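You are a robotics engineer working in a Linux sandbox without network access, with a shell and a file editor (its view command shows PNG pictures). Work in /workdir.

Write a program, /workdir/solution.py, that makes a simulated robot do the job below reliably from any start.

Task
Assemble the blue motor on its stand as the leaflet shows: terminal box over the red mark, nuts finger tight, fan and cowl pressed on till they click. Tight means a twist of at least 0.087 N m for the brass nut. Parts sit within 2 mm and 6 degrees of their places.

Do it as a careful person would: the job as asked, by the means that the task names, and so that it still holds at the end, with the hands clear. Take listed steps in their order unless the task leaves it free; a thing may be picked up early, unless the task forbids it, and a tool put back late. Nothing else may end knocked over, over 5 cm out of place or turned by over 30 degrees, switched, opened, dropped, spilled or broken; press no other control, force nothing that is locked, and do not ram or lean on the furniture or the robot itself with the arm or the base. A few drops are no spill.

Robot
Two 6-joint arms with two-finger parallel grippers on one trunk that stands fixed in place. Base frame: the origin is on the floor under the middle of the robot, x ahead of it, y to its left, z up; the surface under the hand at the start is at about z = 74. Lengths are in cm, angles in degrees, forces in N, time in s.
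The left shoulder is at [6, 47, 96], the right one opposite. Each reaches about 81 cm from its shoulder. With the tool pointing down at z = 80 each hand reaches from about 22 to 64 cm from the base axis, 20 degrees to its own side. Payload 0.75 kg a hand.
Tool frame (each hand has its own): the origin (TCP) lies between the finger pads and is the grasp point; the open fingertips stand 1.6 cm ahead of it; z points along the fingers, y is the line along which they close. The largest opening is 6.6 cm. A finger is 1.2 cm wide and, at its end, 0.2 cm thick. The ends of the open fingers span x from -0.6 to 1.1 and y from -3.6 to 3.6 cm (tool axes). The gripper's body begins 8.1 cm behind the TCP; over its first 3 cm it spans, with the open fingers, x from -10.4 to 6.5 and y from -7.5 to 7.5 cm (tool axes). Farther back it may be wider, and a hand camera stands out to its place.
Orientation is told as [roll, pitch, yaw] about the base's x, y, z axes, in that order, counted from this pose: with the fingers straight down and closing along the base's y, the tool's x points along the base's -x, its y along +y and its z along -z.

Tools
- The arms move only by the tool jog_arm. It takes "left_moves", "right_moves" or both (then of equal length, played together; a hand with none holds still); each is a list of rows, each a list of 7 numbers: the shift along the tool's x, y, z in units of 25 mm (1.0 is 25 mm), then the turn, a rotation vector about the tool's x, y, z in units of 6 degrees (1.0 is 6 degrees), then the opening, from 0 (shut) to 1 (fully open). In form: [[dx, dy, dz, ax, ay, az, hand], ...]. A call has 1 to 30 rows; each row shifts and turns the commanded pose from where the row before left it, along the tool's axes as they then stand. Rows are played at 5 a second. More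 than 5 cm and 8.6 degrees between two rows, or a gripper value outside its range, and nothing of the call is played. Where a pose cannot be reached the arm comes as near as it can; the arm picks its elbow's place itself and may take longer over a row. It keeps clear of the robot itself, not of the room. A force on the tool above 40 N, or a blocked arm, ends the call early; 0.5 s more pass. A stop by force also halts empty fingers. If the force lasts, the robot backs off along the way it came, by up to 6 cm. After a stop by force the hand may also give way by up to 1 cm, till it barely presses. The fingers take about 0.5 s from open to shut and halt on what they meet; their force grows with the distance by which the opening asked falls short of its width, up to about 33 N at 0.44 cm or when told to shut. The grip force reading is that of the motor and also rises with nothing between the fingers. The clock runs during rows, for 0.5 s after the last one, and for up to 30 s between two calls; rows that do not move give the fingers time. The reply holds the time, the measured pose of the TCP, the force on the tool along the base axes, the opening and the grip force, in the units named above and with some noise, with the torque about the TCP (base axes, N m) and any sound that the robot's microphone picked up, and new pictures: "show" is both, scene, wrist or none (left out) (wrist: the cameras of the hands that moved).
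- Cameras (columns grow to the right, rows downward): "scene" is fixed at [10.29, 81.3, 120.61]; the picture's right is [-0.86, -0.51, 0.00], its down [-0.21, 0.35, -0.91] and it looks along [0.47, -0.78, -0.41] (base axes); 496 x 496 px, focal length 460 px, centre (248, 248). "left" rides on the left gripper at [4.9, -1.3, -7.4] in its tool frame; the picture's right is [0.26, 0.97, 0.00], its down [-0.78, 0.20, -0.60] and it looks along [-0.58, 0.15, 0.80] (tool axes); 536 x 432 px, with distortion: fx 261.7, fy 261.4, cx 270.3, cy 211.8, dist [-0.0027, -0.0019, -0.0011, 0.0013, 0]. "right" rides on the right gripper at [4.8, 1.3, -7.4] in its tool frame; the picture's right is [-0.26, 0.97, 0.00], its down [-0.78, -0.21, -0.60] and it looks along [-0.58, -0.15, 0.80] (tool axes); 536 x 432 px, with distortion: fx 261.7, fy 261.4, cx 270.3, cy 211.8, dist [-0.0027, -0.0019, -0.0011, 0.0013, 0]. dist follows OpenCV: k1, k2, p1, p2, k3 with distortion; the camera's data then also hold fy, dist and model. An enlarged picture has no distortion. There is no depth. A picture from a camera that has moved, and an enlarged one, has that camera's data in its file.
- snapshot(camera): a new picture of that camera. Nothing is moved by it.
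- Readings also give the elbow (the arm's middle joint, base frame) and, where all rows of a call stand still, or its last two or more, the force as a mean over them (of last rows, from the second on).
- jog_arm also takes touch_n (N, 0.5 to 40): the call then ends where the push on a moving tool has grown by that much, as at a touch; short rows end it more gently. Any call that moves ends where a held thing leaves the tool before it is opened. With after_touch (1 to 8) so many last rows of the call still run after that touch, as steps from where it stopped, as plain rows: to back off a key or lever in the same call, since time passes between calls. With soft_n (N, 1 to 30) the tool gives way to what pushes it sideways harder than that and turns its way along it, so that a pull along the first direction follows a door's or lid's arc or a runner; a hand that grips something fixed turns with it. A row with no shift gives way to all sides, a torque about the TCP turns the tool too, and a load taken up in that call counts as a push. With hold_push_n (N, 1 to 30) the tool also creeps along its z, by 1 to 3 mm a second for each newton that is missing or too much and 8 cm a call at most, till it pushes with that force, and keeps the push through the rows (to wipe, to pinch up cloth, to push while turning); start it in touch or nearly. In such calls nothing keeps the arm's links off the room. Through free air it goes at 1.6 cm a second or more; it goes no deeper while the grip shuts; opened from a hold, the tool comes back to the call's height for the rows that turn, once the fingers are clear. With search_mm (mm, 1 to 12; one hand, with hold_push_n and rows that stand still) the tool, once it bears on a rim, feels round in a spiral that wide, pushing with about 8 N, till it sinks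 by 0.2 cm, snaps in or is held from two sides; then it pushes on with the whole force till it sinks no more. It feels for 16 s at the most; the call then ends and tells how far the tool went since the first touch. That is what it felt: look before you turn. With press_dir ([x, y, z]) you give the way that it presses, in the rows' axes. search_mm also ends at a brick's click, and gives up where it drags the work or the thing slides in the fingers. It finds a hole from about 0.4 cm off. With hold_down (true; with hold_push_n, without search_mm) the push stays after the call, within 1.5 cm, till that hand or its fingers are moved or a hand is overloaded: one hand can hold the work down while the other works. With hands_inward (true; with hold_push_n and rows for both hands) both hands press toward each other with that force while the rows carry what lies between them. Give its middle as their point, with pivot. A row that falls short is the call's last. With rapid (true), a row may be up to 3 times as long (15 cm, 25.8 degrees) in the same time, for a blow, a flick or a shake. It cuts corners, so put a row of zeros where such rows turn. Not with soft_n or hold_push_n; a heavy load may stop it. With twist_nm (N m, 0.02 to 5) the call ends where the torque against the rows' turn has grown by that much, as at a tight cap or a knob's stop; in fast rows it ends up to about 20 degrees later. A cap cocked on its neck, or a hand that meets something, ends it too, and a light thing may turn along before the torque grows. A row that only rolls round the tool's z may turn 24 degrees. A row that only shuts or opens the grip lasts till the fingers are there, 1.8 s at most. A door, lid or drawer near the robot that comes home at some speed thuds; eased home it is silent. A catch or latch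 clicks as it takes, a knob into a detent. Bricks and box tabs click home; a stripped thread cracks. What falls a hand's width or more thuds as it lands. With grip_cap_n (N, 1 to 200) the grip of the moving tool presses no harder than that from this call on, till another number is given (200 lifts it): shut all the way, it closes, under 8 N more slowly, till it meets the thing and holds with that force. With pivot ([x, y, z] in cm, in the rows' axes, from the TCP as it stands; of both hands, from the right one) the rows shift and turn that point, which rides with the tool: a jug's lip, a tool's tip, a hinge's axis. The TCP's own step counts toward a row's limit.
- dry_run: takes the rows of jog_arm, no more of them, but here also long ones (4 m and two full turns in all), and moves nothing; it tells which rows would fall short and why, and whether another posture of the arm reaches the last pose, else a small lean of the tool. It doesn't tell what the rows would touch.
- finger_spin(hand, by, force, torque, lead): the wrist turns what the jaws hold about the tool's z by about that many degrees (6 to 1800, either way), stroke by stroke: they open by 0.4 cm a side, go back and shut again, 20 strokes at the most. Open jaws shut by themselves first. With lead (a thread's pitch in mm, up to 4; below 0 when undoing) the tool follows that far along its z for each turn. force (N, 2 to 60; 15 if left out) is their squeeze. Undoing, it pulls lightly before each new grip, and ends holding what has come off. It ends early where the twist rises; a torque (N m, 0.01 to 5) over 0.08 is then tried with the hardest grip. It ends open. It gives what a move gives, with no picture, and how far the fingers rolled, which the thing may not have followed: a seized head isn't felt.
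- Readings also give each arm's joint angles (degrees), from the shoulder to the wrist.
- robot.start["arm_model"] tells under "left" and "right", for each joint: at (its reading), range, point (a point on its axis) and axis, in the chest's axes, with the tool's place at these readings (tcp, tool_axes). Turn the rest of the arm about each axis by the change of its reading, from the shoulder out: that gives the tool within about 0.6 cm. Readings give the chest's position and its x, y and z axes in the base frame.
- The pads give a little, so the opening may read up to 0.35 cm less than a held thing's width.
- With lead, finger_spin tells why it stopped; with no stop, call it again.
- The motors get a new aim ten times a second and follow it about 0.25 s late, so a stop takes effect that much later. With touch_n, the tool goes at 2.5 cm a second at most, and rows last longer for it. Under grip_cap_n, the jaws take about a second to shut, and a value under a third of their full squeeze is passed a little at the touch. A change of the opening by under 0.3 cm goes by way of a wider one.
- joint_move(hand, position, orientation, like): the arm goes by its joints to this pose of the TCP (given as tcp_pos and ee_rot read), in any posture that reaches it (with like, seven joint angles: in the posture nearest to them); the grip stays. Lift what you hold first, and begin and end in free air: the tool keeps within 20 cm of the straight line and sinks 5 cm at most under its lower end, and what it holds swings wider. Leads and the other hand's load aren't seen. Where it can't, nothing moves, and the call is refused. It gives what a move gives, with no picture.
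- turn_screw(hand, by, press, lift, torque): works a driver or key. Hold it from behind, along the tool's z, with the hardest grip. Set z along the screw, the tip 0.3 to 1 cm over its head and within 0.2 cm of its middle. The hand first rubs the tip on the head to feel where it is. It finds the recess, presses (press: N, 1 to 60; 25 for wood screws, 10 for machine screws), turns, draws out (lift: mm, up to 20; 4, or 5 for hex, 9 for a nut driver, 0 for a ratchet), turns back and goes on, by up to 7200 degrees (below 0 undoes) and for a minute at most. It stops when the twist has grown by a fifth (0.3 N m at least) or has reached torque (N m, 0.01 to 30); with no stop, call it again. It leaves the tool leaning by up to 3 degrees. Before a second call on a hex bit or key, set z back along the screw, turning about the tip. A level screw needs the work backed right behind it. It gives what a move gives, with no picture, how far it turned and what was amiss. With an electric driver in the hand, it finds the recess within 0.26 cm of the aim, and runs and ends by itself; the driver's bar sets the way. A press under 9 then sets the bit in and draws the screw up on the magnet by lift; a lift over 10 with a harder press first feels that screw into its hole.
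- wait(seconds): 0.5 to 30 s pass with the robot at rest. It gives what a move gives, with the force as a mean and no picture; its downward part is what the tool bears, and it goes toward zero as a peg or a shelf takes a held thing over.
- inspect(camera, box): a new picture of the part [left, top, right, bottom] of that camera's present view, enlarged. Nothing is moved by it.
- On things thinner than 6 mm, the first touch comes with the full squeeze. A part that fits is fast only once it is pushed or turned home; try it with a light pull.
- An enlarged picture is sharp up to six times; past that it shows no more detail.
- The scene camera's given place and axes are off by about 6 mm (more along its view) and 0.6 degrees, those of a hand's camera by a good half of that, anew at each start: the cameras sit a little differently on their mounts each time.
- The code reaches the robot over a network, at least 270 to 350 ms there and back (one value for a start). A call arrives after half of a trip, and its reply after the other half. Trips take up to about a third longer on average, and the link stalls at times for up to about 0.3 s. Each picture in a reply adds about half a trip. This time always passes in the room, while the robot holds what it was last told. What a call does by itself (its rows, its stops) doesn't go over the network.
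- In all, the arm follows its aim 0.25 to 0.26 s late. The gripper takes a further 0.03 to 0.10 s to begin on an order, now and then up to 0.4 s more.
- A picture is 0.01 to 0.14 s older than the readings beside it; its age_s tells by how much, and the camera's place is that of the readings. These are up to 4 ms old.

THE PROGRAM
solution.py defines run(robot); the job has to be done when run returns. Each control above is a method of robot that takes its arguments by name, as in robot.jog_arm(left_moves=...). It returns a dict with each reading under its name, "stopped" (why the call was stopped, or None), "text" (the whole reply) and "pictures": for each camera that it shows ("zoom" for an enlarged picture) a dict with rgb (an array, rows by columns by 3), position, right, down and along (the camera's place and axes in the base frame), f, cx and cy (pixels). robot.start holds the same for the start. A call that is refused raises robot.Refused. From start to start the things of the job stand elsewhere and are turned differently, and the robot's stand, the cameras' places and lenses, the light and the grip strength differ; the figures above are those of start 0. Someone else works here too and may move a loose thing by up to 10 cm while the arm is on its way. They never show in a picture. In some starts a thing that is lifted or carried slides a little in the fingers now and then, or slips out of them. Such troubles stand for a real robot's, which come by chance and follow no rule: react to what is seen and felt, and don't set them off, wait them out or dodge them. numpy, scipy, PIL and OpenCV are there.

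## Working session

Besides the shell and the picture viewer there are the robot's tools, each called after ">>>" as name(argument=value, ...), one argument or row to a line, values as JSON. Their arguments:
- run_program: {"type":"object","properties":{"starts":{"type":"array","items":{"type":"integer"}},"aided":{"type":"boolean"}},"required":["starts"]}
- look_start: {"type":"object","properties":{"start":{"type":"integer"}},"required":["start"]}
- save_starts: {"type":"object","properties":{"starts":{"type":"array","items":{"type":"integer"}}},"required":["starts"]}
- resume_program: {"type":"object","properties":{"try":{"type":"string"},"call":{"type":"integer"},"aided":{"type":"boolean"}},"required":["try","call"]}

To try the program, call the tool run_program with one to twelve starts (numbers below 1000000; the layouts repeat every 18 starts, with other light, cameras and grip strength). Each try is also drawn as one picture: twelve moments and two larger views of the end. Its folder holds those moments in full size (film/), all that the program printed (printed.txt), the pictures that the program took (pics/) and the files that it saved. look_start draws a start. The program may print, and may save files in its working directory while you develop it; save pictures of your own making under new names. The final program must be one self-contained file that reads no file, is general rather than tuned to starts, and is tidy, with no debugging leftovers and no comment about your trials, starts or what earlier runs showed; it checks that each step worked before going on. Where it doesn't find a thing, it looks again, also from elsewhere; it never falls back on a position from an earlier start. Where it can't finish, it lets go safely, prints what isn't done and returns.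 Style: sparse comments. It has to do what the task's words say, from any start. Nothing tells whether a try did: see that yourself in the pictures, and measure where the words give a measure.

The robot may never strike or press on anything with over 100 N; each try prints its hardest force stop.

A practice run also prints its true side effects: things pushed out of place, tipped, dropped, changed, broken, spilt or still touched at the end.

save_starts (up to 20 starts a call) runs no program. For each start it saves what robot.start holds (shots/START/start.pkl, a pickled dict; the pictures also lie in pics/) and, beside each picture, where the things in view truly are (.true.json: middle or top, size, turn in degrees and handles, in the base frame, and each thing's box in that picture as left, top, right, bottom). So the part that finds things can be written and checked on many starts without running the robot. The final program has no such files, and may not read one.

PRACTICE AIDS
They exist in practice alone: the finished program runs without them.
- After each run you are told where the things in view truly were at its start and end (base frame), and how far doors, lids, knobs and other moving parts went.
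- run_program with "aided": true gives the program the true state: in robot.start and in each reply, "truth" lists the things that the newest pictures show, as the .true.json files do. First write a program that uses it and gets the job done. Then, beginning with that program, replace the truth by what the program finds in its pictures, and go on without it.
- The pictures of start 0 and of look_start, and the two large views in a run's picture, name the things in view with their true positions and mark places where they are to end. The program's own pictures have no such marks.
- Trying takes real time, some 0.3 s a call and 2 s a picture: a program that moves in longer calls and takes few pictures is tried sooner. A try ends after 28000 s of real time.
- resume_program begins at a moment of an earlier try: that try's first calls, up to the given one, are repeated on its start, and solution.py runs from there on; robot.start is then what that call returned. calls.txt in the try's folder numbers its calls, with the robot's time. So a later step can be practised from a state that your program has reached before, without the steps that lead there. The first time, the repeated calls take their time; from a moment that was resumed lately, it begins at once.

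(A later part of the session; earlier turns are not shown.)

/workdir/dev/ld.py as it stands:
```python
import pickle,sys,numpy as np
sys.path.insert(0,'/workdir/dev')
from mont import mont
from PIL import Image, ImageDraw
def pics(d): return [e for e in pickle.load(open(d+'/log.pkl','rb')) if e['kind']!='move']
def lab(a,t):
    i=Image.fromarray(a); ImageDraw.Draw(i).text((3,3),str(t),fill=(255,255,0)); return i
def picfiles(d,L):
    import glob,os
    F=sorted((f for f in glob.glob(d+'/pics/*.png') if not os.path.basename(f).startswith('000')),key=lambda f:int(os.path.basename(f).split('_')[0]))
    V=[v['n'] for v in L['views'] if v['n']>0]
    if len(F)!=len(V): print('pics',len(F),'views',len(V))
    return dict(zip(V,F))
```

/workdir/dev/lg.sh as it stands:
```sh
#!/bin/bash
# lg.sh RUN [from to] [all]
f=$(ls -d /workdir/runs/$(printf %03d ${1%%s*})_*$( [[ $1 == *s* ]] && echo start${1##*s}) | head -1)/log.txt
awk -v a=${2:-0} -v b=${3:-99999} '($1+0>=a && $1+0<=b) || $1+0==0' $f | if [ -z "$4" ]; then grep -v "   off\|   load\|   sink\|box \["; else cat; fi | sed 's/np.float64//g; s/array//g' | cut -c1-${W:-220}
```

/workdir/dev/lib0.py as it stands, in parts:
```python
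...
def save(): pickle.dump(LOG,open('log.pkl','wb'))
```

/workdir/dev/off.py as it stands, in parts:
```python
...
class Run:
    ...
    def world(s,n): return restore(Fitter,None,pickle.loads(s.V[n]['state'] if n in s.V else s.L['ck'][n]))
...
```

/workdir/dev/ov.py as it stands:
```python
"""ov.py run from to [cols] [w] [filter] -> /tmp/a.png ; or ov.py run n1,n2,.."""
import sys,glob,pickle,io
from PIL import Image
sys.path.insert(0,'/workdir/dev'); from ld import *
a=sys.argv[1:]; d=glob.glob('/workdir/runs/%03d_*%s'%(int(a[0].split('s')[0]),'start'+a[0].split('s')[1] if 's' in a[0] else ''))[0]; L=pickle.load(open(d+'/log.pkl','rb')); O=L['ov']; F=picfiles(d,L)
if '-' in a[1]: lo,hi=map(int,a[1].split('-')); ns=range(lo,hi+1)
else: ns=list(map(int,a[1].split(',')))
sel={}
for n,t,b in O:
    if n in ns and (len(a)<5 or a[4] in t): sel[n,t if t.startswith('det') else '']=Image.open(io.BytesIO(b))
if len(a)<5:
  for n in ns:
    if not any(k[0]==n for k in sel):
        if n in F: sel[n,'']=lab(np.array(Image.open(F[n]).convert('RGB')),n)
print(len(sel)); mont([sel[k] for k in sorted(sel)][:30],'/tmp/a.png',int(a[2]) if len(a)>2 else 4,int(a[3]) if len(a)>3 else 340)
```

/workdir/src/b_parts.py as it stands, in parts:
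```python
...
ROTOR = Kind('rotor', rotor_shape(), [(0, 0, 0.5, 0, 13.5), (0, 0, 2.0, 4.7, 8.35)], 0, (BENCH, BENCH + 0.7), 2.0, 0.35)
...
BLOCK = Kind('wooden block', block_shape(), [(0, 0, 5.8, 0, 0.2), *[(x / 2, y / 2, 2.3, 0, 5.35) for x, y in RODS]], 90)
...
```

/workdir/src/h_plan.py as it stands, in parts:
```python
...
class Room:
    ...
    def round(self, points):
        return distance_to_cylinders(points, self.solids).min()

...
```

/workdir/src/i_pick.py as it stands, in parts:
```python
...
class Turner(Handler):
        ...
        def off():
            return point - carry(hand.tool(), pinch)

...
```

```bash
cd /workdir; cat src/g_survey.py src/e_world.py; sed -n 140,173p src/b_parts.py; cat dev/fn.sh
```

```text
# ---------------------------------------------------------------- finding things

class Finder(Mover):
    """Calibrates the arms on the stand and finds the parts."""

    def see_fingers(self, hand):
        """Learns how the camera sits on the hand from where it shows the fingertips."""
        view, best = self.look(hand.name, carry(hand.tool(), [0.3, 0, 0.8]), 4.5), (0.62, None)
        view.free[:] = 1
        for depth, order in product(np.linspace(-1.6, 1.6, 9), (1, -1)):
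            fingers, start = self.fingers(hand)[::order], np.zeros(len(self.x))
            start[SLOT[hand.name]][6:9] = depth * hand.mount[:3, 2]
            accept = self.fit(view, fingers, search=0.9, start=start)
            match = min(finger.match for finger in fingers)
            best = (match, accept) if match > best[0] else best
        log('fingers', hand.name, best[0])
        if best[1]:
            best[1]()
        return best[1] is not None

    def stand_sightings(self):
        """Likely poses of the stand, from one picture after another."""
        middle = np.array([48.0, 3.0, DECK])
        for thing in self.detect(self.look('scene', middle, 22), STAND, middle, 24, 2, 0.4):
            yield thing.local
        for y in (10, -10, 28, -28):
            spot = middle * [1, 0, 1] + [0, y, 0]
            hand = self.nearest_hand(spot)
            self.face(hand, spot, 30)
            for thing in self.detect(self.look(hand.name), STAND, spot, 20, 2, 0.35):
                yield thing.local

    def see_stand(self, hand, first):
        view = self.look(hand.name, carry(self.pose(self.stand), UP * 2), 11 if first else 9)
        best = (0.42, None)
        for twist, roll in ((0, 0), (4, 0), (-4, 0), (0, 4), (0, -4), (3, 3), (3, -3), (-3, 3), (-3, -3))[:9 if first else 1]:
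            start = np.zeros(len(self.x))
            start[SLOT[hand.name]][[3, 5]] = twist, roll
            accept = self.fit(view, self.motor(), search=3.5 if first else 0.8, start=start)
            if self.stand.match > best[0]:
                best = (self.stand.match, accept)
        log('stand', hand.name, best[0], self.stand.match)
        if best[1]:
            best[1]()
        return best[1] is not None

    def calibrate(self, hand):
        good = 0
        for lean, turn, roll in ((5, 0, 0), (5, 25, 0), (15, 50, 15), (32, 0, 0), (15, -50, -15), (-10, -20, 10)):
            self.face(hand, carry(self.pose(self.stand), UP * 2), 24, lean, turn, roll)
            good += self.see_stand(hand, first=not good) or (good and self.see_stand(hand, first=True))
        log('errors', hand.name, hand.errors[:15], 'stand', self.pose(self.stand)[:3, 3], heading(self.pose(self.stand)[:, 0]))
        return good >= 4

    def find_stand(self):
        for hand in self.hands.values():
            for y in (30, 20, 40):
                if self.see_fingers(hand):
                    break
                self.face(hand, np.array([45, -y * hand.side, BENCH]), 34)
        x, cov = self.x.copy(), self.cov.copy()
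        for pose in self.stand_sightings():
            self.stand_guess = frame([*pose[:2, 3], DECK], rot_z(heading(pose[:, 0])))
            if all(self.calibrate(hand) for hand in self.hands.values()):
                return
            self.x[:], self.cov = x, cov.copy()
        raise Trouble('the stand was not found')

    def lacking(self, kind):
        return NEEDED[kind] - sum(thing.kind is kind for thing in self.things)

    def is_new(self, view, thing):
        """Whether what was seen is something else than a piece of a known thing."""
        middle, eye = self.middle(thing), view.pose[:3, 3]
        ray = middle + np.outer(np.arange(-3, 15, 0.3), unit(eye - middle))
        for other in [self.stand] + self.things:
            depth = distance_to_cylinders(carry(inv(self.pose(other)), ray), other.kind.bulk).min(1)
            if depth[10] < -0.3 or (thing.kind.span < 1 and other is not self.stand and depth.min() < 0.2):
                return False
            if other.kind is thing.kind and norm(self.middle(other) - middle) < 1.3 * thing.kind.radius:
                return False
        return True

    def examine(self, camera, thing, search, least):
        """Looks closely at a thing and sharpens its pose, trying each height at which it may lie. False if it is not there."""
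        kind, T, best = thing.kind, thing.local, (-1, None)
        view = self.look(camera, self.middle(thing), 1.15 * kind.span + search + 0.6)
        for level in kind.levels:
            rise = level + (kind.lying if abs(T[2, 2]) < 0.5 else 0) - T[2, 3]
            guess = shifted(T, thing.sight * rise / thing.sight[2])
            twin = Thing(kind, 'bench', guess, spread(search / 2, min(0.08, 0.025 * kind.span), 0.3, 6))
            self.fit(view, [twin], learn=False, search=search)()
            score = twin.match - 0.3 * min(norm((twin.local - guess)[:2, 3]), 0.6) + 0.08 * (level == kind.levels[0])
            if twin.match > least and twin.tint > 0.45 and twin.seen > 0.3 and score > best[0]:
                best = (score, twin)
        if best[1]:
            thing.local, thing.match = best[1].local, best[1].match
            thing.sight = view.pose[:3, 3] - self.middle(thing)
            if kind is STATOR:
                self.find_box(view, thing, 0.1 * (thing in self.things))
        keep(self, view, [thing], 'NOT SEEN %.2f %.2f' % (twin.match, twin.tint)) if not best[1] else None
        return best[1] is not None

    def gather(self, view, kinds, centre, radius, fallen=False):
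        """Adds the missing things that a picture shows; each has to pass a closer look."""
        for kind in filter(self.lacking, kinds):
            count = NEEDED[kind] + 1 + (kind.span < 1)
            for thing in self.detect(view, kind, centre, radius, count, kind.least_match - 0.15, fallen):
                if self.lacking(kind) and self.is_new(view, thing) and self.examine(view.name, thing, 0.6, kind.least_match):
                    log('FOUND', kind.name, thing.local[:3, 3], thing.match)
                    self.things.append(thing)

    def bench_edge(self):
        """How near to the robot the bench reaches: to the first long line that runs in front of the stand."""
        stand = self.pose(self.stand)
        spot = carry(stand, [15, 5, BENCH - DECK])
        hand = self.nearest_hand(spot)
        self.face(hand, spot, 28, -8, 25 * -hand.side)
        view, ahead = self.look(hand.name), np.arange(12, stand[0, 3] - 18.5, 0.1)
        M = inv(view.pose) @ stand @ frame([20, 0, BENCH - DECK])
        score = view.likeness(Shape(0.25).line((0, -10, 0), (0, 20, 0)).creases, M, np.outer(ahead - 20, M[:3, 0]), 1.5)
        log('edge', score.max(), ahead[np.argmax(score > max(0.2, 0.6 * score.max()))])
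        return stand[0, 3] - ahead[np.argmax(score > max(0.2, 0.6 * score.max()))]

    def survey_board(self, turn):
        """Looks for small parts round those that are known, and round each new one in turn."""
        small, looked = [kind for kind in NEEDED if kind.span < 2], []
        known = [self.middle(thing) for thing in self.things if thing.kind in small]
        if known and any(map(self.lacking, small)):
            hand = self.nearest_hand(known[0])
            self.face(hand, np.mean(known, 0), 24, 5, turn)
            for thing in self.things:
                spot = self.middle(thing)
                if thing.kind in small and any(map(self.lacking, small)) and all(norm(spot - old) > 4 for old in looked):
                    looked.append(spot)
                    self.gather(self.look(hand.name, spot, 8), small, spot, 8)

    def survey(self):
        stand = self.pose(self.stand)[:3, 3] - 3 * UP
        large = [kind for kind in NEEDED if kind.span > 1]
        for x, y in ((-10, -20), (6, -20), (-3, -36), (8, 0), (-14, 0), (8, 18), (-10, 24), (9, 32)):
            if any(map(self.lacking, large)):
                spot = stand + [x, y, 0]
                hand = self.hands['right' if y < 0 else 'left']
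                self.face(hand, spot, 28)
                self.gather(self.look(hand.name), large, spot, 20, y > 0)
        for turn in (0, 30, -30):
            self.survey_board(turn)
        for rotor in self.things:
            if rotor.kind is ROTOR and rotor.local[2, 2] > 0.5 and rotor.local[2, 3] > BENCH + 0.4 and self.lacking(BLOCK):
                self.things.append(Thing(BLOCK, 'bench', frame([*rotor.local[:2, 3], BENCH])))
        self.trays = [(*self.middle(t)[:2], 3.2, BENCH, TRAY_TOP) for t in self.things
                      if t.kind.span < 2 and t.local[2, 3] > BENCH + 0.5]
        covered = np.concatenate([carry(self.pose(t), t.kind.cloud)[:, :2] for t in self.things + [self.stand]])
        self.bench = np.minimum(covered.min(0), [self.bench_edge() + 0.5, 0]), covered.max(0)
        log('lacking', [(k.name, self.lacking(k)) for k in NEEDED if self.lacking(k)])

    def lose(self, thing):
        self.lost_at[thing.kind] = np.r_[self.middle(thing)[:2], BENCH]
        self.things.remove(thing)

    def confirm(self, hand, thing, search):
        """Makes sure that a thing still lies as it did."""
        before, middle = thing.local, self.middle(thing)
        if not self.examine(hand.name, thing, search, thing.kind.least_match - 0.1):
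            self.lose(thing)
            raise Trouble(f'the {thing.kind.name} is no longer where it was')
        if norm(self.middle(thing) - middle) > 1.2 or norm(gap_to(before, thing.local)[3:]) > 45:
            raise Trouble(f'the {thing.kind.name} has been moved')

    def seek(self, kind, spot, turn=0):
        """Looks for missing parts of a kind round a spot, standing or lying."""
        hand = self.nearest_hand(spot)
        with suppress(Trouble):
            self.face(hand, spot, 26, 0, turn * hand.side)
            if kind.span > 1:
                self.gather(self.look(hand.name), [kind], spot, 20, True)
            for x, y in ((0, 0), (-8, -8), (-8, 8), (8, -8), (8, 8)) * (kind.span < 2):
                if self.lacking(kind):
                    self.gather(self.look(hand.name, spot + [x, y, 0], 8), [kind], spot + [x, y, 0], 8, True)

    def recover(self, kind, most=None):
        """Seeks a missing part outward from where it was lost, with so many looks at most; True if one is found."""
        (low, high), missing = self.bench, self.lacking(kind)
        usual = np.mean(self.trays, 0)[[0, 1, 3]] if self.trays and kind.span < 2 else self.pose(self.stand)[:3, 3]
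        near = self.lost_at.get(kind, usual)
        grid = [np.array([x, y, BENCH]) for x in np.arange(low[0] + 6, high[0] + 6, 14)
                for y in np.arange(low[1], high[1] + 10, 16)]
        for look in [(near, 0), (near, 50), *[(spot, 0) for spot in sorted(grid, key=lambda spot: norm(spot - near))]][:most]:
            self.seek(kind, *look)
            if self.lacking(kind) < missing:
                return True
        return False

    def loose(self, kind):
        """A part of this kind that is still to be put on."""
        while not (known := [t for t in self.things if t.kind is kind and t.anchor == 'bench']):
            if not self.recover(kind):
                raise Trouble(f'the {kind.name} was not found', 5)
        return max(known, key=lambda t: t.match)


# ---------------------------------------------------------------- what is where

# Unknowns of an arm: joint offsets, camera mount, sag, and play that differs from pose to pose.
PLAY_DOUBT = np.array([0.04, 0.05, 0.07, 0.1, 0.1, 0.1])
ARM_DOUBT = np.r_[1, 0.7, 0.7, 3, 1.5, 3, [0.35] * 3, [0.35] * 3, 0.25, 0.25, 0.4, PLAY_DOUBT]
SLOT = {'left': slice(0, 21), 'right': slice(21, 42), 'scene': slice(42, 48), 'stand': slice(48, 54)}


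class World:
    """Estimates the errors of arms and cameras together with the poses of the things that they see."""

    def __init__(self, robot):
        self.robot = robot
        self.x = np.zeros(54)
        self.cov = np.diag(np.r_[ARM_DOUBT, ARM_DOUBT, [0.7] * 3, [0.6] * 3, 3, 3, 0.03, 0.01, 0.01, 4] ** 2)
        self.hands = {name: Hand(robot, name, self.x[SLOT[name]]) for name in ('left', 'right')}
        self.stand_guess = np.eye(4)
        self.stand = Thing(STAND, 'stand', np.eye(4))
        self.things, self.trays, self.bench = [], [], None
        self.lost_at, self.tried, self.doubtful, self.done = {}, [], [], 0
        self.lenses = {name: View(picture).lens() for name, picture in robot.start['pictures'].items()}

    def anchor(self, name, x=None, joints=None):
        x = self.x if x is None else x
        if name == 'bench':
            return np.eye(4)
        if name == 'stand':
            return nudged(self.stand_guess, x[SLOT[name]])
        return self.hands[name].tool(joints and joints[name], x[SLOT[name]])

    def pose(self, thing):
        return self.anchor(thing.anchor) @ thing.local

    def camera(self, view, x=None):
        x = self.x if x is None else x
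        if view.name == 'scene':
            return nudged(view.read, x[SLOT['scene']])
        return self.anchor(view.name, x, view.joints) @ self.hands[view.name].eye(x[SLOT[view.name]])

    def motor(self):
        return [self.stand] + [t for t in self.things if t.anchor == 'stand']

    def fingers(self, hand):
        return [Thing(None, hand.name, frame([0, side * hand.gap / 2, 0]), spread(0.01, 0.01, 0.1, 0.1), shape)
                for side, shape in FINGERTIPS.items()]

    def forget_play(self, hand, scale=1.0):
        at = np.arange(54)[SLOT[hand.name]][15:]
        self.x[at] = self.cov[at] = self.cov[:, at] = 0
        self.cov[at, at] = (PLAY_DOUBT * scale) ** 2

    def view(self, name, picture):
        view = View(picture)
        view.name, view.joints = name, {n: hand.q for n, hand in self.hands.items()}
        if name in self.hands:
            hand = self.hands[name]
            hand.q = view.joints[name] = hand.joints_at(view.read @ inv(hand.mount), hand.q)
            for side in (-1, 1):
                corners = np.array([[(x, side * (y + hand.gap / 2), z) for x in (x0, x1) for y in (y0, y1)]
                                    for z, x0, x1, y0, y1 in FINGER])
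                uv = view.pixels(carry(inv(hand.eye()), corners))
                for a, b in zip(uv, uv[1:]):
                    cv2.fillConvexPoly(view.free, cv2.convexHull(np.r_[a, b].astype(np.int32)), 0)
            view.free = cv2.erode(view.free, np.ones((2 * int(1.5 + view.f / 250) + 1,) * 2, np.uint8))
        view.pose = self.camera(view)
        return view

    def look(self, name, point=None, radius=None):
        """A new picture, enlarged round a point if one is given."""
        if point is None:
            return self.view(name, self.robot.snapshot(camera=name)['pictures'][name])
        f, centre, size, pose = self.lenses[name]
        if name in self.hands:
            pose = self.hands[name].tool() @ self.hands[name].eye()
        local = carry(inv(pose), point)
        scale = f / max(local[2], 1)
        half = size * np.clip(radius * scale / size[1], 1 / 12, 0.49)
        middle = np.clip(centre + local[:2] * scale, half, size - half)
        box = [int(round(v)) for v in (*(middle - half), *(middle + half))]
        return self.view(name, self.robot.inspect(camera=name, box=box)['pictures']['zoom'])

    def fit(self, view, things, learn=True, search=0.0, start=None):
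        """Draws the things' edges onto those of the picture and leaves on each how well it then matches.

        The first thing is sought up to `search` cm away. Returns a function that makes the outcome the new belief.
        """
        loose = [t for t in things if t.doubt is not None]
        slots = {t: slice(54 + 6 * i, 60 + 6 * i) for i, t in enumerate(loose)}
        cov = block_diag(self.cov if learn else np.eye(54) * 1e-10, *[t.doubt + np.eye(6) * 1e-10 for t in loose])
        prior = np.linalg.inv(cov)
        d = np.zeros(len(cov))
        if start is not None:
            d[:54] = start

        def anchors(x):
            into = inv(self.camera(view, x))
            return {name: into @ self.anchor(name, x, view.joints) for name in {t.anchor for t in things}}

        def poses():
            at = anchors(self.x + d[:54])
            return [at[t.anchor] @ (nudged(t.local, d[slots[t]]) if t in slots else t.local) for t in things]

        base = anchors(self.x)
        drift = {name: np.zeros((6, len(d))) for name in base}
        for name in ({view.name} | set(base)) & set(SLOT) if learn else ():
            for i in range(54)[SLOT[name]]:
                for key, moved in anchors(self.x + 0.01 * np.eye(54)[i]).items():
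                    drift[key][:, i] = gap_to(np.eye(4), moved @ inv(base[key])) * 100
        levers = []
        for t, M in zip(things, poses()):
            lever = drift[t.anchor].copy()
            if t in slots:
                R = base[t.anchor][:3, :3]
                lever[:, slots[t]] = np.block([[R, np.radians(np.cross(M[:3, 3], R.T)).T], [0 * R, R]])
            levers.append(lever)

        def outlines():
            placed = list(zip(things, poses()))
            return [view.edges_of(t.shape, M, [(o.shape, N) for o, N in placed if o is not t and o.kind])
                    for t, M in placed]

        seen = outlines()
        if search and len(seen[0][0]) > 10:
            M, rows = poses()[0], seen[0][0]
            middle = carry(M, rows[:, :3].mean(0))
            grid = np.array([(x, y, 0) for x in range(-15, 16) for y in range(-15, 16)]) * search / 15
            score = view.likeness(rows, M, grid, max(1.5, search / 15 * view.f / middle[2]))
            shift = grid[np.argmax(score * (1 - 0.1 * (grid ** 2).sum(1) / search ** 2))]
            across = np.c_[np.eye(2), -middle[:2] / middle[2]]
            J = np.c_[across, np.radians(np.cross(middle, across))] @ levers[0]
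            d += cov @ J.T @ np.linalg.solve(J @ cov @ J.T + 1e-6 * np.eye(2), shift[:2])
        for turn, width in enumerate((5, 5, 4, 3, 3, 2, 2, 1.5, 1.2, 1.2)):
            if turn == 5 or (search and turn == 0):
                seen = outlines()
            H, b = prior.copy(), -prior @ d
            for t, M, lever, (rows, share) in zip(things, poses(), levers, seen):
                t.match, t.seen = 0.0, share
                if len(rows) < 8:
                    continue
                local = carry(M, rows[:, :3])
                normals = view.normals(local, rows[:, 3:6] @ M[:3, :3].T)
                scale = view.f / local[:, 2]
                sigma = np.hypot(width, 0.008 * width * scale)
                offsets, strength = view.edges_across(view.pixels(local), normals, int(2.3 * sigma.mean()) + 1)
                pull = strength * np.exp(-0.5 * (offsets / sigma[:, None]) ** 2)
                total = pull.sum(1) + 1e-9
                weight = rows[:, 9] * total / (total + 0.25) / (3 * sigma ** 2)
                g = np.c_[normals, -(normals * local[:, :2]).sum(1) / local[:, 2]] * scale[:, None]
                J = np.c_[g, np.radians(np.cross(local, g))]
                H += lever.T @ (J.T @ (J * weight[:, None])) @ lever
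                b += lever.T @ (J.T @ (weight * (pull * offsets).sum(1) / total))
                t.match = float(np.average(np.minimum(2 * pull.max(1), 1), weights=rows[:, 9]))
            d += np.linalg.solve(H, b)
        for t, M in zip(things, poses()):
            t.tint = float(view.tint(t.shape, M)[0])

        def accept():
            after = np.linalg.inv(H)
            if learn:
                self.x += d[:54]
                self.cov = (after[:54, :54] + after[:54, :54].T) / 2
                view.pose = self.camera(view)
            for thing, slot in slots.items():
                thing.local, thing.doubt = nudged(thing.local, d[slot]), after[slot, slot]
        return accept

    def find_box(self, view, stator, margin=0.0):
        """Turns the stator's model by quarters till its box and cup lie on their edges; True if it was turned."""
        scores = [margin, 0, 0, 0]
        for k in range(4):
            M = inv(view.pose) @ self.pose(stator) @ frame(R=rot_z(90 * k))
            rows = view.edges_of(stator.shape, M)[0]
            rows = rows[np.abs(rows[:, :2]).max(1) > 4.5]
            rows[:, 9] = 1
            if len(rows):
                blur = max(1, 0.07 * view.f / M[2, 3])
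                scores[k] += view.likeness(rows, M, np.zeros((1, 3)), blur)[0] * len(rows) / (len(rows) + 10)
        log('box', np.array(scores))
        stator.local = stator.local @ frame(R=rot_z(90 * np.argmax(scores)))
        return np.argmax(scores) > 0

    def detect(self, view, kind, centre, radius, count, least, fallen=False):
        """Things that look like this kind and lie near centre, the best matching first."""
        period = 90 if kind is STATOR else kind.period
        turns = np.arange(0, period, 25 / kind.radius ** 0.7 if kind is not NUT else 15) if period else [0]
        rests = [frame(UP * kind.levels[0], rot_z(a)) for a in turns]
        if fallen and kind.lying:
            lying = frame(-rot_y(90)[:, 2] * kind.height / 2, rot_y(90))
            rests += [frame(UP * (kind.levels[0] + kind.lying), rot_z(a)) @ lying
                      for a in np.arange(0, 360, 20 / kind.span ** 0.5)]
        step = float(np.clip(0.16 * kind.span ** 0.6, 0.15, 0.4))
        found = []
        for T in view.candidates(kind.shape, rests, np.asarray(centre), radius, step, 2 * count + 3):
            thing = Thing(kind, 'bench', T, spread(0.5, 0.12 if len(kind.levels) == 1 else 0.4, 0.3, 8))
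            self.fit(view, [thing], learn=False)()
            thing.sight = view.pose[:3, 3] - self.middle(thing)
            if thing.match > least and thing.tint > 0.45 and thing.seen > 0.5:
                found.append(thing)
        best = []
        for thing in sorted(found, key=lambda t: -t.match):
            if all(norm(self.middle(thing) - self.middle(other)) > 1.3 * kind.radius for other in best):
                best.append(thing)
        return best[:count]

    def middle(self, thing):
        return carry(self.pose(thing), UP * thing.kind.height / 2)


SMALL_LEVELS = (TRAY_TOP, BENCH)
STAND = Kind('stand', stand_shape(), [(0, 0, 1.72, 0, 0.87), (0, 0, 7.3, -4, 0), *[(x, y, 0.28, 0, 8.05) for x, y in RODS],
                                      *[(1.25 * x, 1.25 * y, 3.2, -4, -0.5) for x, y in RODS]], 360, (DECK,))
STATOR = Kind('stator', stator_shape(), [(0, 0, 4.15, 0, 6.6), (*CUP, 1.5, 1.2, 3.5), (5.1, 1, 1.15, 1.7, 5.35),
                                         (5.1, -1, 1.15, 1.7, 5.35), *[(x, y, 0.75, 0, 6.6) for x, y in RODS]], 360,
              weight=0.8)
SHIELD = Kind('end shield', shield_shape(), [(0, 0, 4.2, 0, 0.8), (0, 0, 3.88, 0, 1.1), (0, 0, 1.8, 0, 2.1),
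                                             *[(x, y, 0.72, 0.2, 0.8) for x, y in RODS]], 90, (BENCH + 0.13,))
COWL = Kind('cowl', cowl_shape(), [(0, 0, 4.2, 0, 3.1), (0, 0, 1.5, 3.1, 4.1)], least_match=0.68)
FAN = Kind('fan', fan_shape(), [(0, 0, 3.4, 0, 1.15), (0, 0, 0.9, 0, 2.1)], least_match=0.68)
ROTOR = Kind('rotor', rotor_shape(), [(0, 0, 0.5, 0, 13.5), (0, 0, 2.0, 4.7, 8.35)], 0, (BENCH, BENCH + 0.7), 2.0, 0.35)
CAPACITOR = Kind('capacitor', capacitor_shape(), [(0, 0, 1.25, 0, 5.2)], lying=1.25, least_match=0.76)
BEARING = Kind('bearing', bearing_shape(), [(0, 0, 1.3, 0, 0.8)], 0, SMALL_LEVELS, least_match=0.66)
SPACER = Kind('spacer ring', spacer_shape(), [(0, 0, 1.25, 0, 0.4)], 0, (TRAY_TOP + 0.7, *SMALL_LEVELS), least_match=0.62)
WASHER = Kind('washer', washer_shape(), [(0, 0, 0.7, 0, 0.2)], 0, (TRAY_TOP + 0.9, *SMALL_LEVELS), least_match=0.74)
NUT = Kind('nut', nut_shape(), [(0, 0, 0.69, 0, 1.1)], 60, SMALL_LEVELS, lying=0.6, least_match=0.74)
BLOCK = Kind('wooden block', block_shape(), [(0, 0, 5.8, 0, 0.2), *[(x / 2, y / 2, 2.3, 0, 5.35) for x, y in RODS]], 90)
NEEDED = {STATOR: 1, COWL: 1, SHIELD: 1, FAN: 1, ROTOR: 1, CAPACITOR: 1, BLOCK: 1, BEARING: 2, SPACER: 1, NUT: 4, WASHER: 4}


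def spread(xy, z, tilt, turn):
    return np.diag(np.square([xy, xy, z, tilt, tilt, turn]))


class Thing:
    """A part and its pose, told relative to what carries it: 'bench', 'stand', 'left' or 'right'."""

    def __init__(self, kind, anchor, local, doubt=None, shape=None):
        self.kind, self.anchor, self.local, self.doubt = kind, anchor, local, doubt
        self.shape = shape or kind.shape
        self.match = self.seen = self.tint = 0.0
        self.sight = UP
m(){ grep -E "^($2) " /workdir/runs/$(printf %03d ${1%%s*})_start${1##*s}/moves.txt | cut -c1-190 | sed 's/lag.*gap/gap/'; }
M(){ grep -E "^($2) " /workdir/runs/$(printf %03d ${1%%s*})_start${1##*s}/moves.txt | cut -c1-190; }
l(){ W=170 /workdir/dev/lg.sh $1 $2 $3 all | grep -v "detect\|load 1\|fit \|CK\|stops so far: [0-9]*$" | cut -c1-130; }
L(){ W=170 /workdir/dev/lg.sh $1 $2 $3 | grep -v "detect\|fit \|CK\|stops so far: [0-9]*$" | cut -c1-130; }
```

```bash
cd /workdir; . dev/fn.sh; grep -n "CK step 3" runs/053_start108/log.txt | head -3; L 53s108 140 200 | head -60
```

```text
329:231 === CK step 3 stator real 492 cpu 74 clock 449.70
336:240 === CK step 3 stator real 511 cpu 78 clock 471.90
341:244 === CK step 3 stator real 520 cpu 82 clock 482.60
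159 FOUND rotor [73.04 29.02 75.86] 0.72
159 plan rotor 44.83 left 90.00 [40.78  6.22 76.  ]
173 gap 3.91 for 4.00
175 taken [ 0.05  0.02  0.12 -0.38  0.44 -0.01] [ 14.   -3.4 -10.1]
175 bring 9.74 90
188 plan rotor 12.46 left 55.00 [ 0.   0.  -3.4]
200 gap 1.33 for 1.40
```

```bash
cd /workdir; . dev/fn.sh; L 53s106 125 175 | head -40; cat runs/053_start106/printed.txt | tail -5
```

```text
129 down [0.06 0.02 0.36] 0.26
133 SITS bearing 0 0.97 0.98 0.95
134 plan rotor 1.85 left 8.00 [ 0.   0.  -3.4]
144 gap 1.34 for 1.00
145 TROUBLE the fingers missed the rotor
145 plan rotor 1.80 left 8.00 [ 0.   0.  -3.4]
154 gap 1.34 for 1.00
155 TROUBLE the fingers missed the rotor
155 plan rotor 2.12 left 8.00 [ 0.   0.  -3.4]
164 gap 1.32 for 1.00
165 TROUBLE the fingers missed the rotor
165 plan rotor 2.12 left 8.00 [ 0.   0.  -3.4]
Stopped: the fingers missed the rotor. Not done: rotor, stator, bearing, end shield, washer, washer, washer, washer, nut, nut, nut, nut, fan, cowl, capacitor
```

```bash
cd /workdir; . dev/fn.sh; L 53s108 231 250 | head -30; grep -n "FOUND rotor\|FOUND wooden\|lacking" runs/053_start106/log.txt runs/052_start88/log.txt runs/*_start34/log.txt runs/*_start52/log.txt | cut -c1-140; l 53s106 134 145 | head -30; ls runs/053_start106; cat dev/tr.sh
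```

```text
231 legs [('right', ([46.03, -5.89]), -53), ('right', ([44.03,  2.11]), -158), ('left', ([44.03,  2.11]), -158)] []
239 TROUBLE the stator has been moved
240 legs [('right', ([44.12,  1.49]), -158), ('left', ([44.12,  1.49]), -158)] []
243 TROUBLE the stator has been moved
244 legs [('right', ([45.87, -6.32]), -53), ('right', ([43.87,  1.68]), -158), ('left', ([43.87,  1.68]), -158)] []
249 TROUBLE the stator has been moved
250 legs [('right', ([44.12,  1.51]), -158), ('left', ([44.12,  1.51]), -158)] []
runs/053_start106/log.txt:53:47 FOUND wooden block [59.8  27.58 73.93] 0.59
runs/053_start106/log.txt:67:55 FOUND rotor [59.78 27.57 74.65] 0.74
runs/053_start106/log.txt:111:73 lacking []
runs/052_start88/log.txt:49:46 FOUND wooden block [59.87 27.57 73.94] 0.57
runs/052_start88/log.txt:63:54 FOUND rotor [59.84 27.59 74.65] 0.66
runs/052_start88/log.txt:107:72 lacking []
runs/047_start34/log.txt:46:54 lacking [('rotor', 1)]
runs/048_start52/log.txt:44:44 FOUND wooden block [59.84 27.32 73.94] 0.60
runs/048_start52/log.txt:58:52 FOUND rotor [59.93 27.27 74.25] 0.68
runs/048_start52/log.txt:103:70 lacking []
134 plan rotor 1.85 left 8.00 [ 0.   0.  -3.4]
140    off [ 0.1  -0.04 -4.13] [-0.2   0.06  0.17] 3.10
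141    off [ 0.02 -0.02 -1.41] [-0.2   0.2   0.06] 2.80
142    off [ 0.08 -0.01 -0.54] [-0.21  0.23 -0.17] 3.00
143    off [ 0.19 -0.    0.01] [-0.38 -0.25 -0.09] 1.10
144 gap 1.34 for 1.00
145 TROUBLE the fingers missed the rotor
145 plan rotor 1.80 left 8.00 [ 0.   0.  -3.4]
calls.txt
film
film.png
log.pkl
log.txt
moves.txt
pics
printed.txt
solution.py
#!/bin/bash
# tr.sh RUN : troubles per start
for d in /workdir/runs/$(printf %03d $1)_*; do echo "== ${d##*_}: $(grep -h "TROUBLE\|heard\|left the\|Error" $d/log.txt | sed 's/TROUBLE //; s/  ! jog_arm //; s/the //g' | cut -c1-60 | awk '{n=$1; $1=""; if($0==p){c++}else{if(c>1)printf "(x%d)",c; printf " | %s%s",n,$0; c=1}; p=$0} END{if(c>1)printf "(x%d)",c}' | cut -c1-${W:-600})"; done
```

```bash
cd /workdir; ls shots | tr '\n' ' '; echo; python - <<'E'
import json,glob
for s in (16,34,106,88):
    for f in glob.glob(f'shots/{s}/pics/*.true.json'):
        d=json.load(open(f))
        items=d if isinstance(d,list) else d.get('things',d)
        for t in items:
            if 'rotor' in str(t.get('name','')) or 'block' in str(t.get('name','')): print(s,f[-20:],t)
E
. dev/fn.sh; l 52s88 130 146 | head -20; python dev/ov.py 53s106 137,140 2 450
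```

```text
0 1 10 11 12 13 14 15 16 17 2 3 4 5 6 7 8 9 
16 /000_scene.true.json {'name': 'rotor', 'centre': [59.6, 27.1, 81.4], 'size': [4.0, 4.0, 13.5], 'yaw': -93.0, 'tilt': 0, 'foot_top_z': [74.7, 88.2], 'box': [145, 268, 173, 328]}
16 /000_right.true.json {'name': 'rotor', 'centre': [59.6, 27.1, 81.4], 'size': [4.0, 4.0, 13.5], 'yaw': -93.0, 'tilt': 0, 'foot_top_z': [74.7, 88.2]}
16 s/000_left.true.json {'name': 'rotor', 'centre': [59.6, 27.1, 81.4], 'size': [4.0, 4.0, 13.5], 'yaw': -93.0, 'tilt': 0, 'foot_top_z': [74.7, 88.2], 'box': [153, 183, 195, 233]}
130    load 0 0 0.88 0.98 0.79
130 down [-0.02  0.03  0.2 ] 0.22
133 SITS bearing 0 0.93 0.98 0.95
134 plan rotor 1.83 left 8.00 [ 0.   0.  -3.4]
140    off [ 0.11  0.02 -4.14] [-0.02 -0.33 -0.25] 2.40
141    off [ 0.05  0.03 -1.59] [ 0.09 -0.26 -0.65] 3.20
142    off [-0.01  0.02 -0.67] [ 0.08 -0.24 -0.68] 3.40
143    off [ 0.05  0.   -0.16] [-0.   -0.45 -0.72] 1.50
144    off [ 0.05  0.   -0.13] [-0.01 -0.46 -0.73] 1.40
145    off [ 0.09 -0.01  0.17] [-0.09 -0.72 -0.72] 1.20
146 gap 0.92 for 1.00
1
```

View /tmp/a.png

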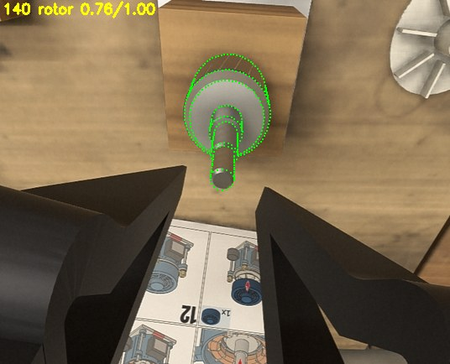

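```bash
cd /workdir; cat > /tmp/t.py <<'E'
exec(open('/workdir/dev/off.py').read())
for name,ns in (('053_start106',(137,140,150,160)),('052_start88',(137,140)),('053_start103',(131,))):
    R=Run(name)
    for n in ns:
        try: w=R.world(n)
        except Exception as e: print(name,n,'ERR',e); continue
        print(name,n,[(t.kind.name,t.local[:3,3].round(2)) for t in w.things if t.kind in (ROTOR,BLOCK)])
E
python /tmp/t.py; cat dev/off.py | head -50; . dev/fn.sh; L 53s103 120 150 | head; python dev/ov.py 53s108 239,243,249 3 400
```

```text
053_start106 137 ERR 137
053_start106 140 [('wooden block', array([59.8 , 27.58, 73.93])), ('rotor', array([59.96, 27.5 , 74.19]))]
053_start106 150 [('wooden block', array([59.8 , 27.58, 73.93])), ('rotor', array([59.91, 27.51, 74.19]))]
053_start106 160 [('wooden block', array([59.8 , 27.58, 73.93])), ('rotor', array([59.77, 27.52, 74.62]))]
052_start88 137 ERR 137
052_start88 140 [('wooden block', array([59.87, 27.57, 73.94])), ('rotor', array([59.85, 27.53, 74.61]))]
053_start103 131 ERR 131
"""offline replay helpers"""
import glob,pickle,time,os,sys
for _f in sorted(glob.glob('/workdir/src/*.py'))+['/workdir/dev/hooks.py']: exec(compile(open(_f).read(),_f,'exec'))
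sys.path.insert(0,'/workdir/dev')
from ld import lab,mont,Image,picfiles
def log(*a): pass
class Run:
    def __init__(s,name):
        s.d=glob.glob('/workdir/runs/'+name)[0]; s.L=pickle.load(open(s.d+'/log.pkl','rb')); s.V={v['n']:v for v in s.L['views']}; s.F=picfiles(s.d,s.L)
    def world(s,n): return restore(Fitter,None,pickle.loads(s.V[n]['state'] if n in s.V else s.L['ck'][n]))
    def view(s,w,n):
        e=s.V[n]; st=pickle.loads(e['state'])
        for k,h in w.hands.items(): h.q,h.gap=st['hands'][k]['q'],st['hands'][k]['gap']
        f=s.F[n]; v=w.view(e['name'],dict(e['pic'],rgb=np.array(Image.open(f).convert('RGB')))); v.n=n; return v
def truth_of(s):
    import re
    blk=open('/workdir/truth_all.txt').read().split('--- ')[1:][s%18]; out=[]
    for l in blk.strip().split('\n')[1:]:
        a=[eval(t) for t in re.findall(r'\[[^\]]*\]',l)]; out.append((l.split('[')[0].strip(),np.array(a[0]),float(l.split(']')[2].split()[0])))
    return out
class Fake: pass
def fresh(s):
    r=Fake(); r.start=pickle.load(open(f'/workdir/shots/{s}/start.pkl','rb')); return Fitter(r)
120 down [ 0.08 -0.04  0.2 ] 0.22
123 SITS bearing 0 0.96 0.98 0.94
124 plan rotor 5.45 left 30.00 [ 0.   0.  -3.4]
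135 gap 1.32 for 1.00
136 TROUBLE the fingers missed the rotor
136 plan rotor 5.47 left 30.00 [ 0.   0.  -3.4]
145 gap 0.92 for 1.00
147 taken [-0.32  0.02 -0.    0.01 -0.36 -0.04] [ 1.9 -0.5 -8.9]
147 bring 2.69 165
3
```

View /tmp/a.png

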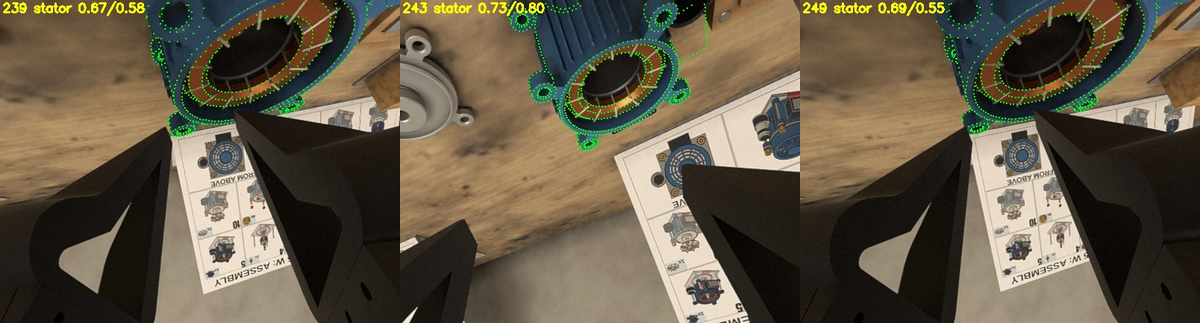

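```bash
cd /workdir; for d in runs/053_* runs/052_*; do echo "${d##*_}: $(grep -h " box " $d/log.txt | head -8 | sed 's/ box //; s/  */ /g' | tr '\n' ' ')"; done | cut -c1-230
```

```text
start101: 37[ 0.51 0.06 -0.03 0.15] 175[ 0.46 -0. -0.03 0.06] 177[ 0.45 0.01 -0.01 -0.04] 191[ 0.63 0. 0. -0.07] 193[ 0.64 0.01 0.1 -0.1 ] 
start102: 42[ 0.05 -0.04 0.46 0.02] 186[ 0.58 -0.04 0. -0.03] 188[ 0.52 0.03 -0.02 -0.02] 199[ 0.57 -0.01 0.03 -0.02] 201[ 0.49 0.02 0.11 -0.04] 
start103: 35[ 0.04 0.41 -0.06 -0. ] 198[ 0.6 0.01 -0.04 -0.05] 200[ 0.63 0.05 0.03 -0.03] 211[ 0.61 -0.05 -0.04 -0.01] 213[ 0.57 0.09 0.12 -0.04] 
start105: 41[-0.01 -0.05 0.41 0.03] 176[ 0.58 -0.03 -0. -0.02] 178[ 0.49 0.04 -0.02 -0.02] 191[ 0.58 -0.06 -0.02 -0.06] 193[ 0.51 0.01 0.05 -0.03] 204[ 0.59 -0.01 0.13 -0.04] 206[ 0.5 0.12 0.02 -0.03] 216[ 0.64 -0.01 0.01 -0.02] 
start106: 40[ 0.02 0.6 0.01 -0. ] 
start107: 35[-0.04 0.33 0.04 0.05] 189[ 0.58 -0. 0.01 -0.04] 191[ 0.48 0.04 -0.01 -0.02] 204[ 0.63 0.04 -0.01 -0.03] 206[ 0.53 -0.01 0.05 -0.01] 
start108: 35[ 0.48 0.01 -0.01 -0.03] 236[ 0.56 0.03 0. -0.03] 239[ 0.12 0.27 0.02 -0.01] 243[ 0.09 -0.04 -0. 0.49] 247[ 0.53 0.01 0. -0.03] 249[ 0.09 0.27 0.01 -0.01] 253[ 0.09 -0.05 -0.01 0.49] 258[ 0.52 0.01 0. -0.04] 
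start90: 37[ 0.54 0.01 -0.01 -0.04] 189[ 0.6 0.07 -0.02 -0.05] 192[0.17 0.27 0.03 0.01] 196[ 0.08 -0.03 -0. 0.57] 200[ 0.6 0.06 -0.04 -0.04] 203[0.16 0.26 0.03 0. ] 208[ 0.08 -0.03 -0. 0.54] 212[ 0.6 0.01 0.01 -0.05] 
start91: 41[-0.01 0.51 0.09 0.02] 175[ 0.68 -0.01 -0.01 -0.03] 177[ 0.6 0.01 -0.02 -0.02] 189[ 0.62 0.03 -0.05 -0.05] 192[ 0.61 0.03 0. -0.04] 
start92: 39[-0.05 0.65 0.03 0. ] 194[ 0.67 0.03 0.02 -0.06] 196[ 0.64 -0.04 0.02 -0.01] 210[ 0.59 -0.03 -0. -0.03] 212[ 0.48 0.03 -0.01 -0.03] 
start96: 39[0.5 0.02 0.02 0.06] 189[ 0.71 -0.01 -0.03 0.08] 191[ 0.65 0.04 -0. 0.02] 208[ 0.65 0.02 0. -0.04] 216[ 0.03 -0.03 0.55 0. ] 218[ 0.71 0.04 -0. -0.04] 220[ 0.62 0.04 0.01 -0.01] 231[ 0.66 -0. 0.01 -0.02] 
start98: 38[ 0.66 0.02 -0.01 0.01] 160[ 0.75 0.08 -0.02 0.03] 162[ 0.73 -0. -0.02 0.01] 175[ 0.71 0.06 0.04 -0.06] 177[ 0.6 0.01 0.08 -0.01] 
start72: 38[ 0.52 0.01 -0.01 -0.04] 
start73: 39[ 0.02 -0.01 0.58 0.11] 172[ 0.7 -0. -0. -0.03] 174[ 0.6 -0.01 -0.03 -0.01] 185[ 0.67 0.04 -0.05 -0.05] 188[ 0.65 -0.01 0.03 -0.05] 
start74: 40[-0.05 0.65 0.08 0. ] 213[ 0.66 0.04 0. -0.06] 215[ 0.68 -0.03 0.03 -0.02] 229[ 0.62 0.01 -0.04 -0.01] 231[ 0.48 -0.02 0.07 -0. ] 
start76: 36[ 0.01 -0.01 0.01 0.4 ] 217[ 0.65 0.03 -0.01 0. ] 219[ 0.58 -0.04 -0.01 0.06] 233[ 0.62 0.01 -0.01 -0.03] 235[ 0.48 0.02 0.01 -0.04] 
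start77: 37[ 0.01 0.64 -0.01 -0.01] 176[ 0.69 0.03 0.1 -0.06] 179[ 0.65 0.16 0.15 -0. ] 192[ 0.63 0.06 0. -0.03] 194[ 0.51 -0.01 0.03 -0.05] 
start78: 37[ 0.44 0.05 -0.01 -0.01] 209[ 0.71 0.01 -0.02 0.07] 211[ 0.57 0.05 -0.01 0.01] 227[ 0.59 -0.02 0.01 -0.03] 230[ 0.5 0.04 0.12 -0.04] 
start79: 38[-0.02 0.55 0.04 0. ] 215[ 0.6 -0.02 -0.02 -0.03] 217[ 0.54 0.05 -0.02 0.01] 228[ 0.64 0. 0.01 -0.02] 231[ 0.54 0.02 0.15 -0.01] 
start81: 36[-0.09 0.64 0.17 -0.01] 217[ 0.65 0.02 -0.03 -0.05] 219[ 0.67 0.04 0.08 -0.04] 
start83: 37[ 0.47 0.05 -0.03 0.14] 204[ 0.47 0. -0.02 0.04] 206[ 0.43 0.01 -0. 0. ] 219[ 0.56 -0.01 0.06 -0.06] 221[ 0.43 0.01 0. -0.04] 
start84: 40[ 0.04 -0.05 0.48 0.02] 189[ 0.59 -0.05 -0.01 -0.02] 191[ 0.52 0.1 -0. -0.02] 203[ 0.62 -0.06 -0.04 -0.01] 205[0.59 0.06 0. 0.04] 
start88: 40[ 0.01 0.55 0.01 -0. ] 
start89: 39[-0.05 0.58 0.04 0.01] 193[ 0.63 0.02 0.02 -0.06] 196[ 0.55 0.07 0.02 -0.02] 209[ 0.64 0.03 0.02 -0.02] 211[ 0.53 0.03 -0. 0.01] 
```

```bash
cd /workdir; . dev/fn.sh; l 53s103 128 136 | head -8; L 53s105 165 222 | grep -v box | head -30; cat dev/t63.py | head -40
```

```text
130    off [-0.02 -0.16 -4.13] [-0.39 -0.12 -0.14] 2.70
131    off [ 0.11  0.02 -1.72] [-0.4  -0.16 -0.13] 3.50
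132    off [ 0.04  0.05 -0.59] [-0.4  -0.14 -0.04] 1.80
133    off [ 0.03  0.08 -0.25] [-0.4  -0.15  0.15] 3.50
134    off [ 0.08 -0.03  0.14] [-0.47 -0.45  0.17] 1.60
135 gap 1.32 for 1.00
136 TROUBLE the fingers missed the rotor
136 plan rotor 5.47 left 30.00 [ 0.   0.  -3.4]
165 legs [('right', ([34.29,  4.29]), 176), ('left', ([34.29,  4.29]), 176)] ['end shield']
165 plan end shield 0.06 right 0.00 [ 32.53 -20.81  74.13]
172 TROUBLE the end shield is no longer where it was
173 legs [('right', ([34.29,  4.29]), 176), ('left', ([34.29,  4.29]), 176)] []
183 gap 4.14 for 4.15
187 legs [('right', ([33.57,  3.68]), 176), ('left', ([33.57,  3.68]), 176)] []
198 gap 4.18 for 4.15
201 legs [('right', ([32.94,  5.32]), -171), ('left', ([32.94,  5.32]), -171)] []
210 gap 4.18 for 4.15
212   ! jog_arm heard: thud, thud
213 legs [('left', ([33.37,  5.28]), -172)] []
213 plan stator 0.00 left 19.64 [0. 0. 0.]
exec(open('/workdir/dev/off.py').read())
R=Run('052_start88'); w=R.world(max(R.L['ck']))
def draw(w,paths=(),extra=(),name='/tmp/a.png'):
    S=8; im=np.full((60*S,100*S,3),255,np.uint8)
    P=lambda x,y:(int((55-y)*S),int((80-x)*S))
    for T in paths:
        for c in upright_cylinders(STATOR,T): cv2.circle(im,P(*c[:2]),int(c[2]*S),(255,180,180),1)
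    for t in [w.stand]+w.things:
        for c in upright_cylinders(t.kind,w.pose(t)): cv2.circle(im,P(*c[:2]),int(c[2]*S),(0,0,0),1)
        if t.kind.span>2: cv2.putText(im,t.kind.name,P(*w.middle(t)[:2]),0,0.4,(0,0,255))
    for c in w.trays: cv2.circle(im,P(*c[:2]),int(c[2]*S),(0,150,0),1)
    cv2.rectangle(im,P(*w.bench[0]),P(*w.bench[1]),(150,150,150),1)
    for h in w.hands.values():
        for r in (56,66,76): cv2.circle(im,P(*h.shoulder[:2]),r*S,(200,200,255),1)
    for e in extra: cv2.circle(im,P(*e[:2]),3,(255,0,0),-1)
    Image.fromarray(im).save(name)
if __name__=='__main__':
    st=w.loose(STATOR); legs,inway=w.sliding_plan(st,STEPS[3]); path=[T for _,P in legs for T in P]
    av=np.concatenate([upright_cylinders(STATOR, T) for T in path]) + [0, 0, 2.2, -2, 0]
    ss=[s for s in w.stops(inway[0],av)]; print([(s[0][0].point,len(s)) for s in ss if s],len(ss))
    draw(w,path,[s[0][0].point for s in ss if s])
```

```bash
cd /workdir; . dev/fn.sh; l 53s107 183 216 | grep -v "box\|off" | head -30; M 53s107 "21[0-5]"; ls runs/053_start107/film runs/053_start105/film
```

```text
183    sink [ 0.02  0.02 -0.62] [-5.   4.8 11.6]
186 legs [('right', ([33.14,  5.34]), -169), ('left', ([33.14,  5.34]), -169)] []
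195 gap 4.10 for 4.15
199 legs [('left', ([32.58,  5.92]), -169)] []
199 plan stator 0.00 left 19.64 [0. 0. 0.]
211 gap 4.21 for 4.15
213    load 0 0 0.67 0.73 0.70
213 taken [-0.36  0.06 -0.04 -0.09 -0.85  0.92] [  2.6  -4.  -14.7]
213 bring 8.52 0
214   ! jog_arm stopped in row 11 (left hand): the held thing left the tool; the commanded pose is now the measured one
215 TROUBLE the stator has slipped
210 l rows 3 tcp [28.36  5.3  79.5 ] lag [ 0.13  0.06 -1.34 -0.14  0.49  0.22] q [ 63.  29. 106.  -7.  26. -11.] gap 5.40 F [-2.  3.  4.] M [0.15 0.11 0.05] 
211 l rows 1 tcp [28.41  5.31 79.45] lag [ 0.09 -0.06 -1.22  0.37  0.35 -0.74] q [ 63.  29. 106.  -7.  26. -10.] gap 4.21 F [-3.  7.  5.] M [-0.13  0.4  -0.04] 
212 l rows 7 tcp [28.33  5.55 81.95] lag [-0.05 -3.08 -1.46  0.16 -0.03 -1.01] q [ 63.  25. 106.  -6.  30. -10.] gap 4.21 F [  3.  -4. -15.] M [-0.2   0.24 -0.03] 
runs/053_start105/film:
00_0s.png
01_29s.png
02_70s.png
03_100s.png
04_125s.png
05_184s.png
06_241s.png
07_347s.png
08_436s.png
09_542s.png
10_754s.png
11_833s.png

runs/053_start107/film:
00_0s.png
01_25s.png
02_69s.png
03_94s.png
04_120s.png
05_153s.png
06_215s.png
07_270s.png
08_340s.png
09_428s.png
10_594s.png
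11_662s.png
```

```bash
cd /workdir; . dev/fn.sh; grep -E "^21[3-9] " runs/053_start107/calls.txt | cut -c1-200; M 53s107 "21[3-9]"; L 53s107 215 260 | head; python - <<'E'
from PIL import Image
ims=[Image.open(f'/workdir/runs/053_start107/film/{n}') for n in ('09_428s.png','10_594s.png')]
print(ims[0].size)
W=600
ims=[i.resize((W,int(W*i.size[1]/i.size[0]))) for i in ims]
o=Image.new('RGB',(2*W,ims[0].size[1]))
for k,i in enumerate(ims): o.paste(i,(k*W,0))
o.save('/tmp/a.png')
E
```

```text
213 395.1 s inspect
214 398.7 s jog_arm
215 400.6 s wait
216 401.6 s joint_move
217 403.9 s jog_arm
218 404.2 s snapshot
219 408.3 s jog_arm
217 l rows 4 tcp [29.15  9.3  92.44] lag [ 0.03 -0.19 -0.87 -0.07  0.18  0.5 ] q [58. 20. 89.  0. 71.  2.] gap 6.59 F [-4.  5. -1.] M [-0.1  -0.18 -0.03] 
219 l rows 9 tcp [32.68 10.79 92.35] lag [-0.14 -0.19 -1.05  0.05  0.42 -0.43] q [ 53.  21.  87.  -0.  72. -52.] gap 6.59 F [-5.  6. -0.] M [-0.08 -0.02  0.01] 
215 TROUBLE the stator has slipped
(640, 400)
```

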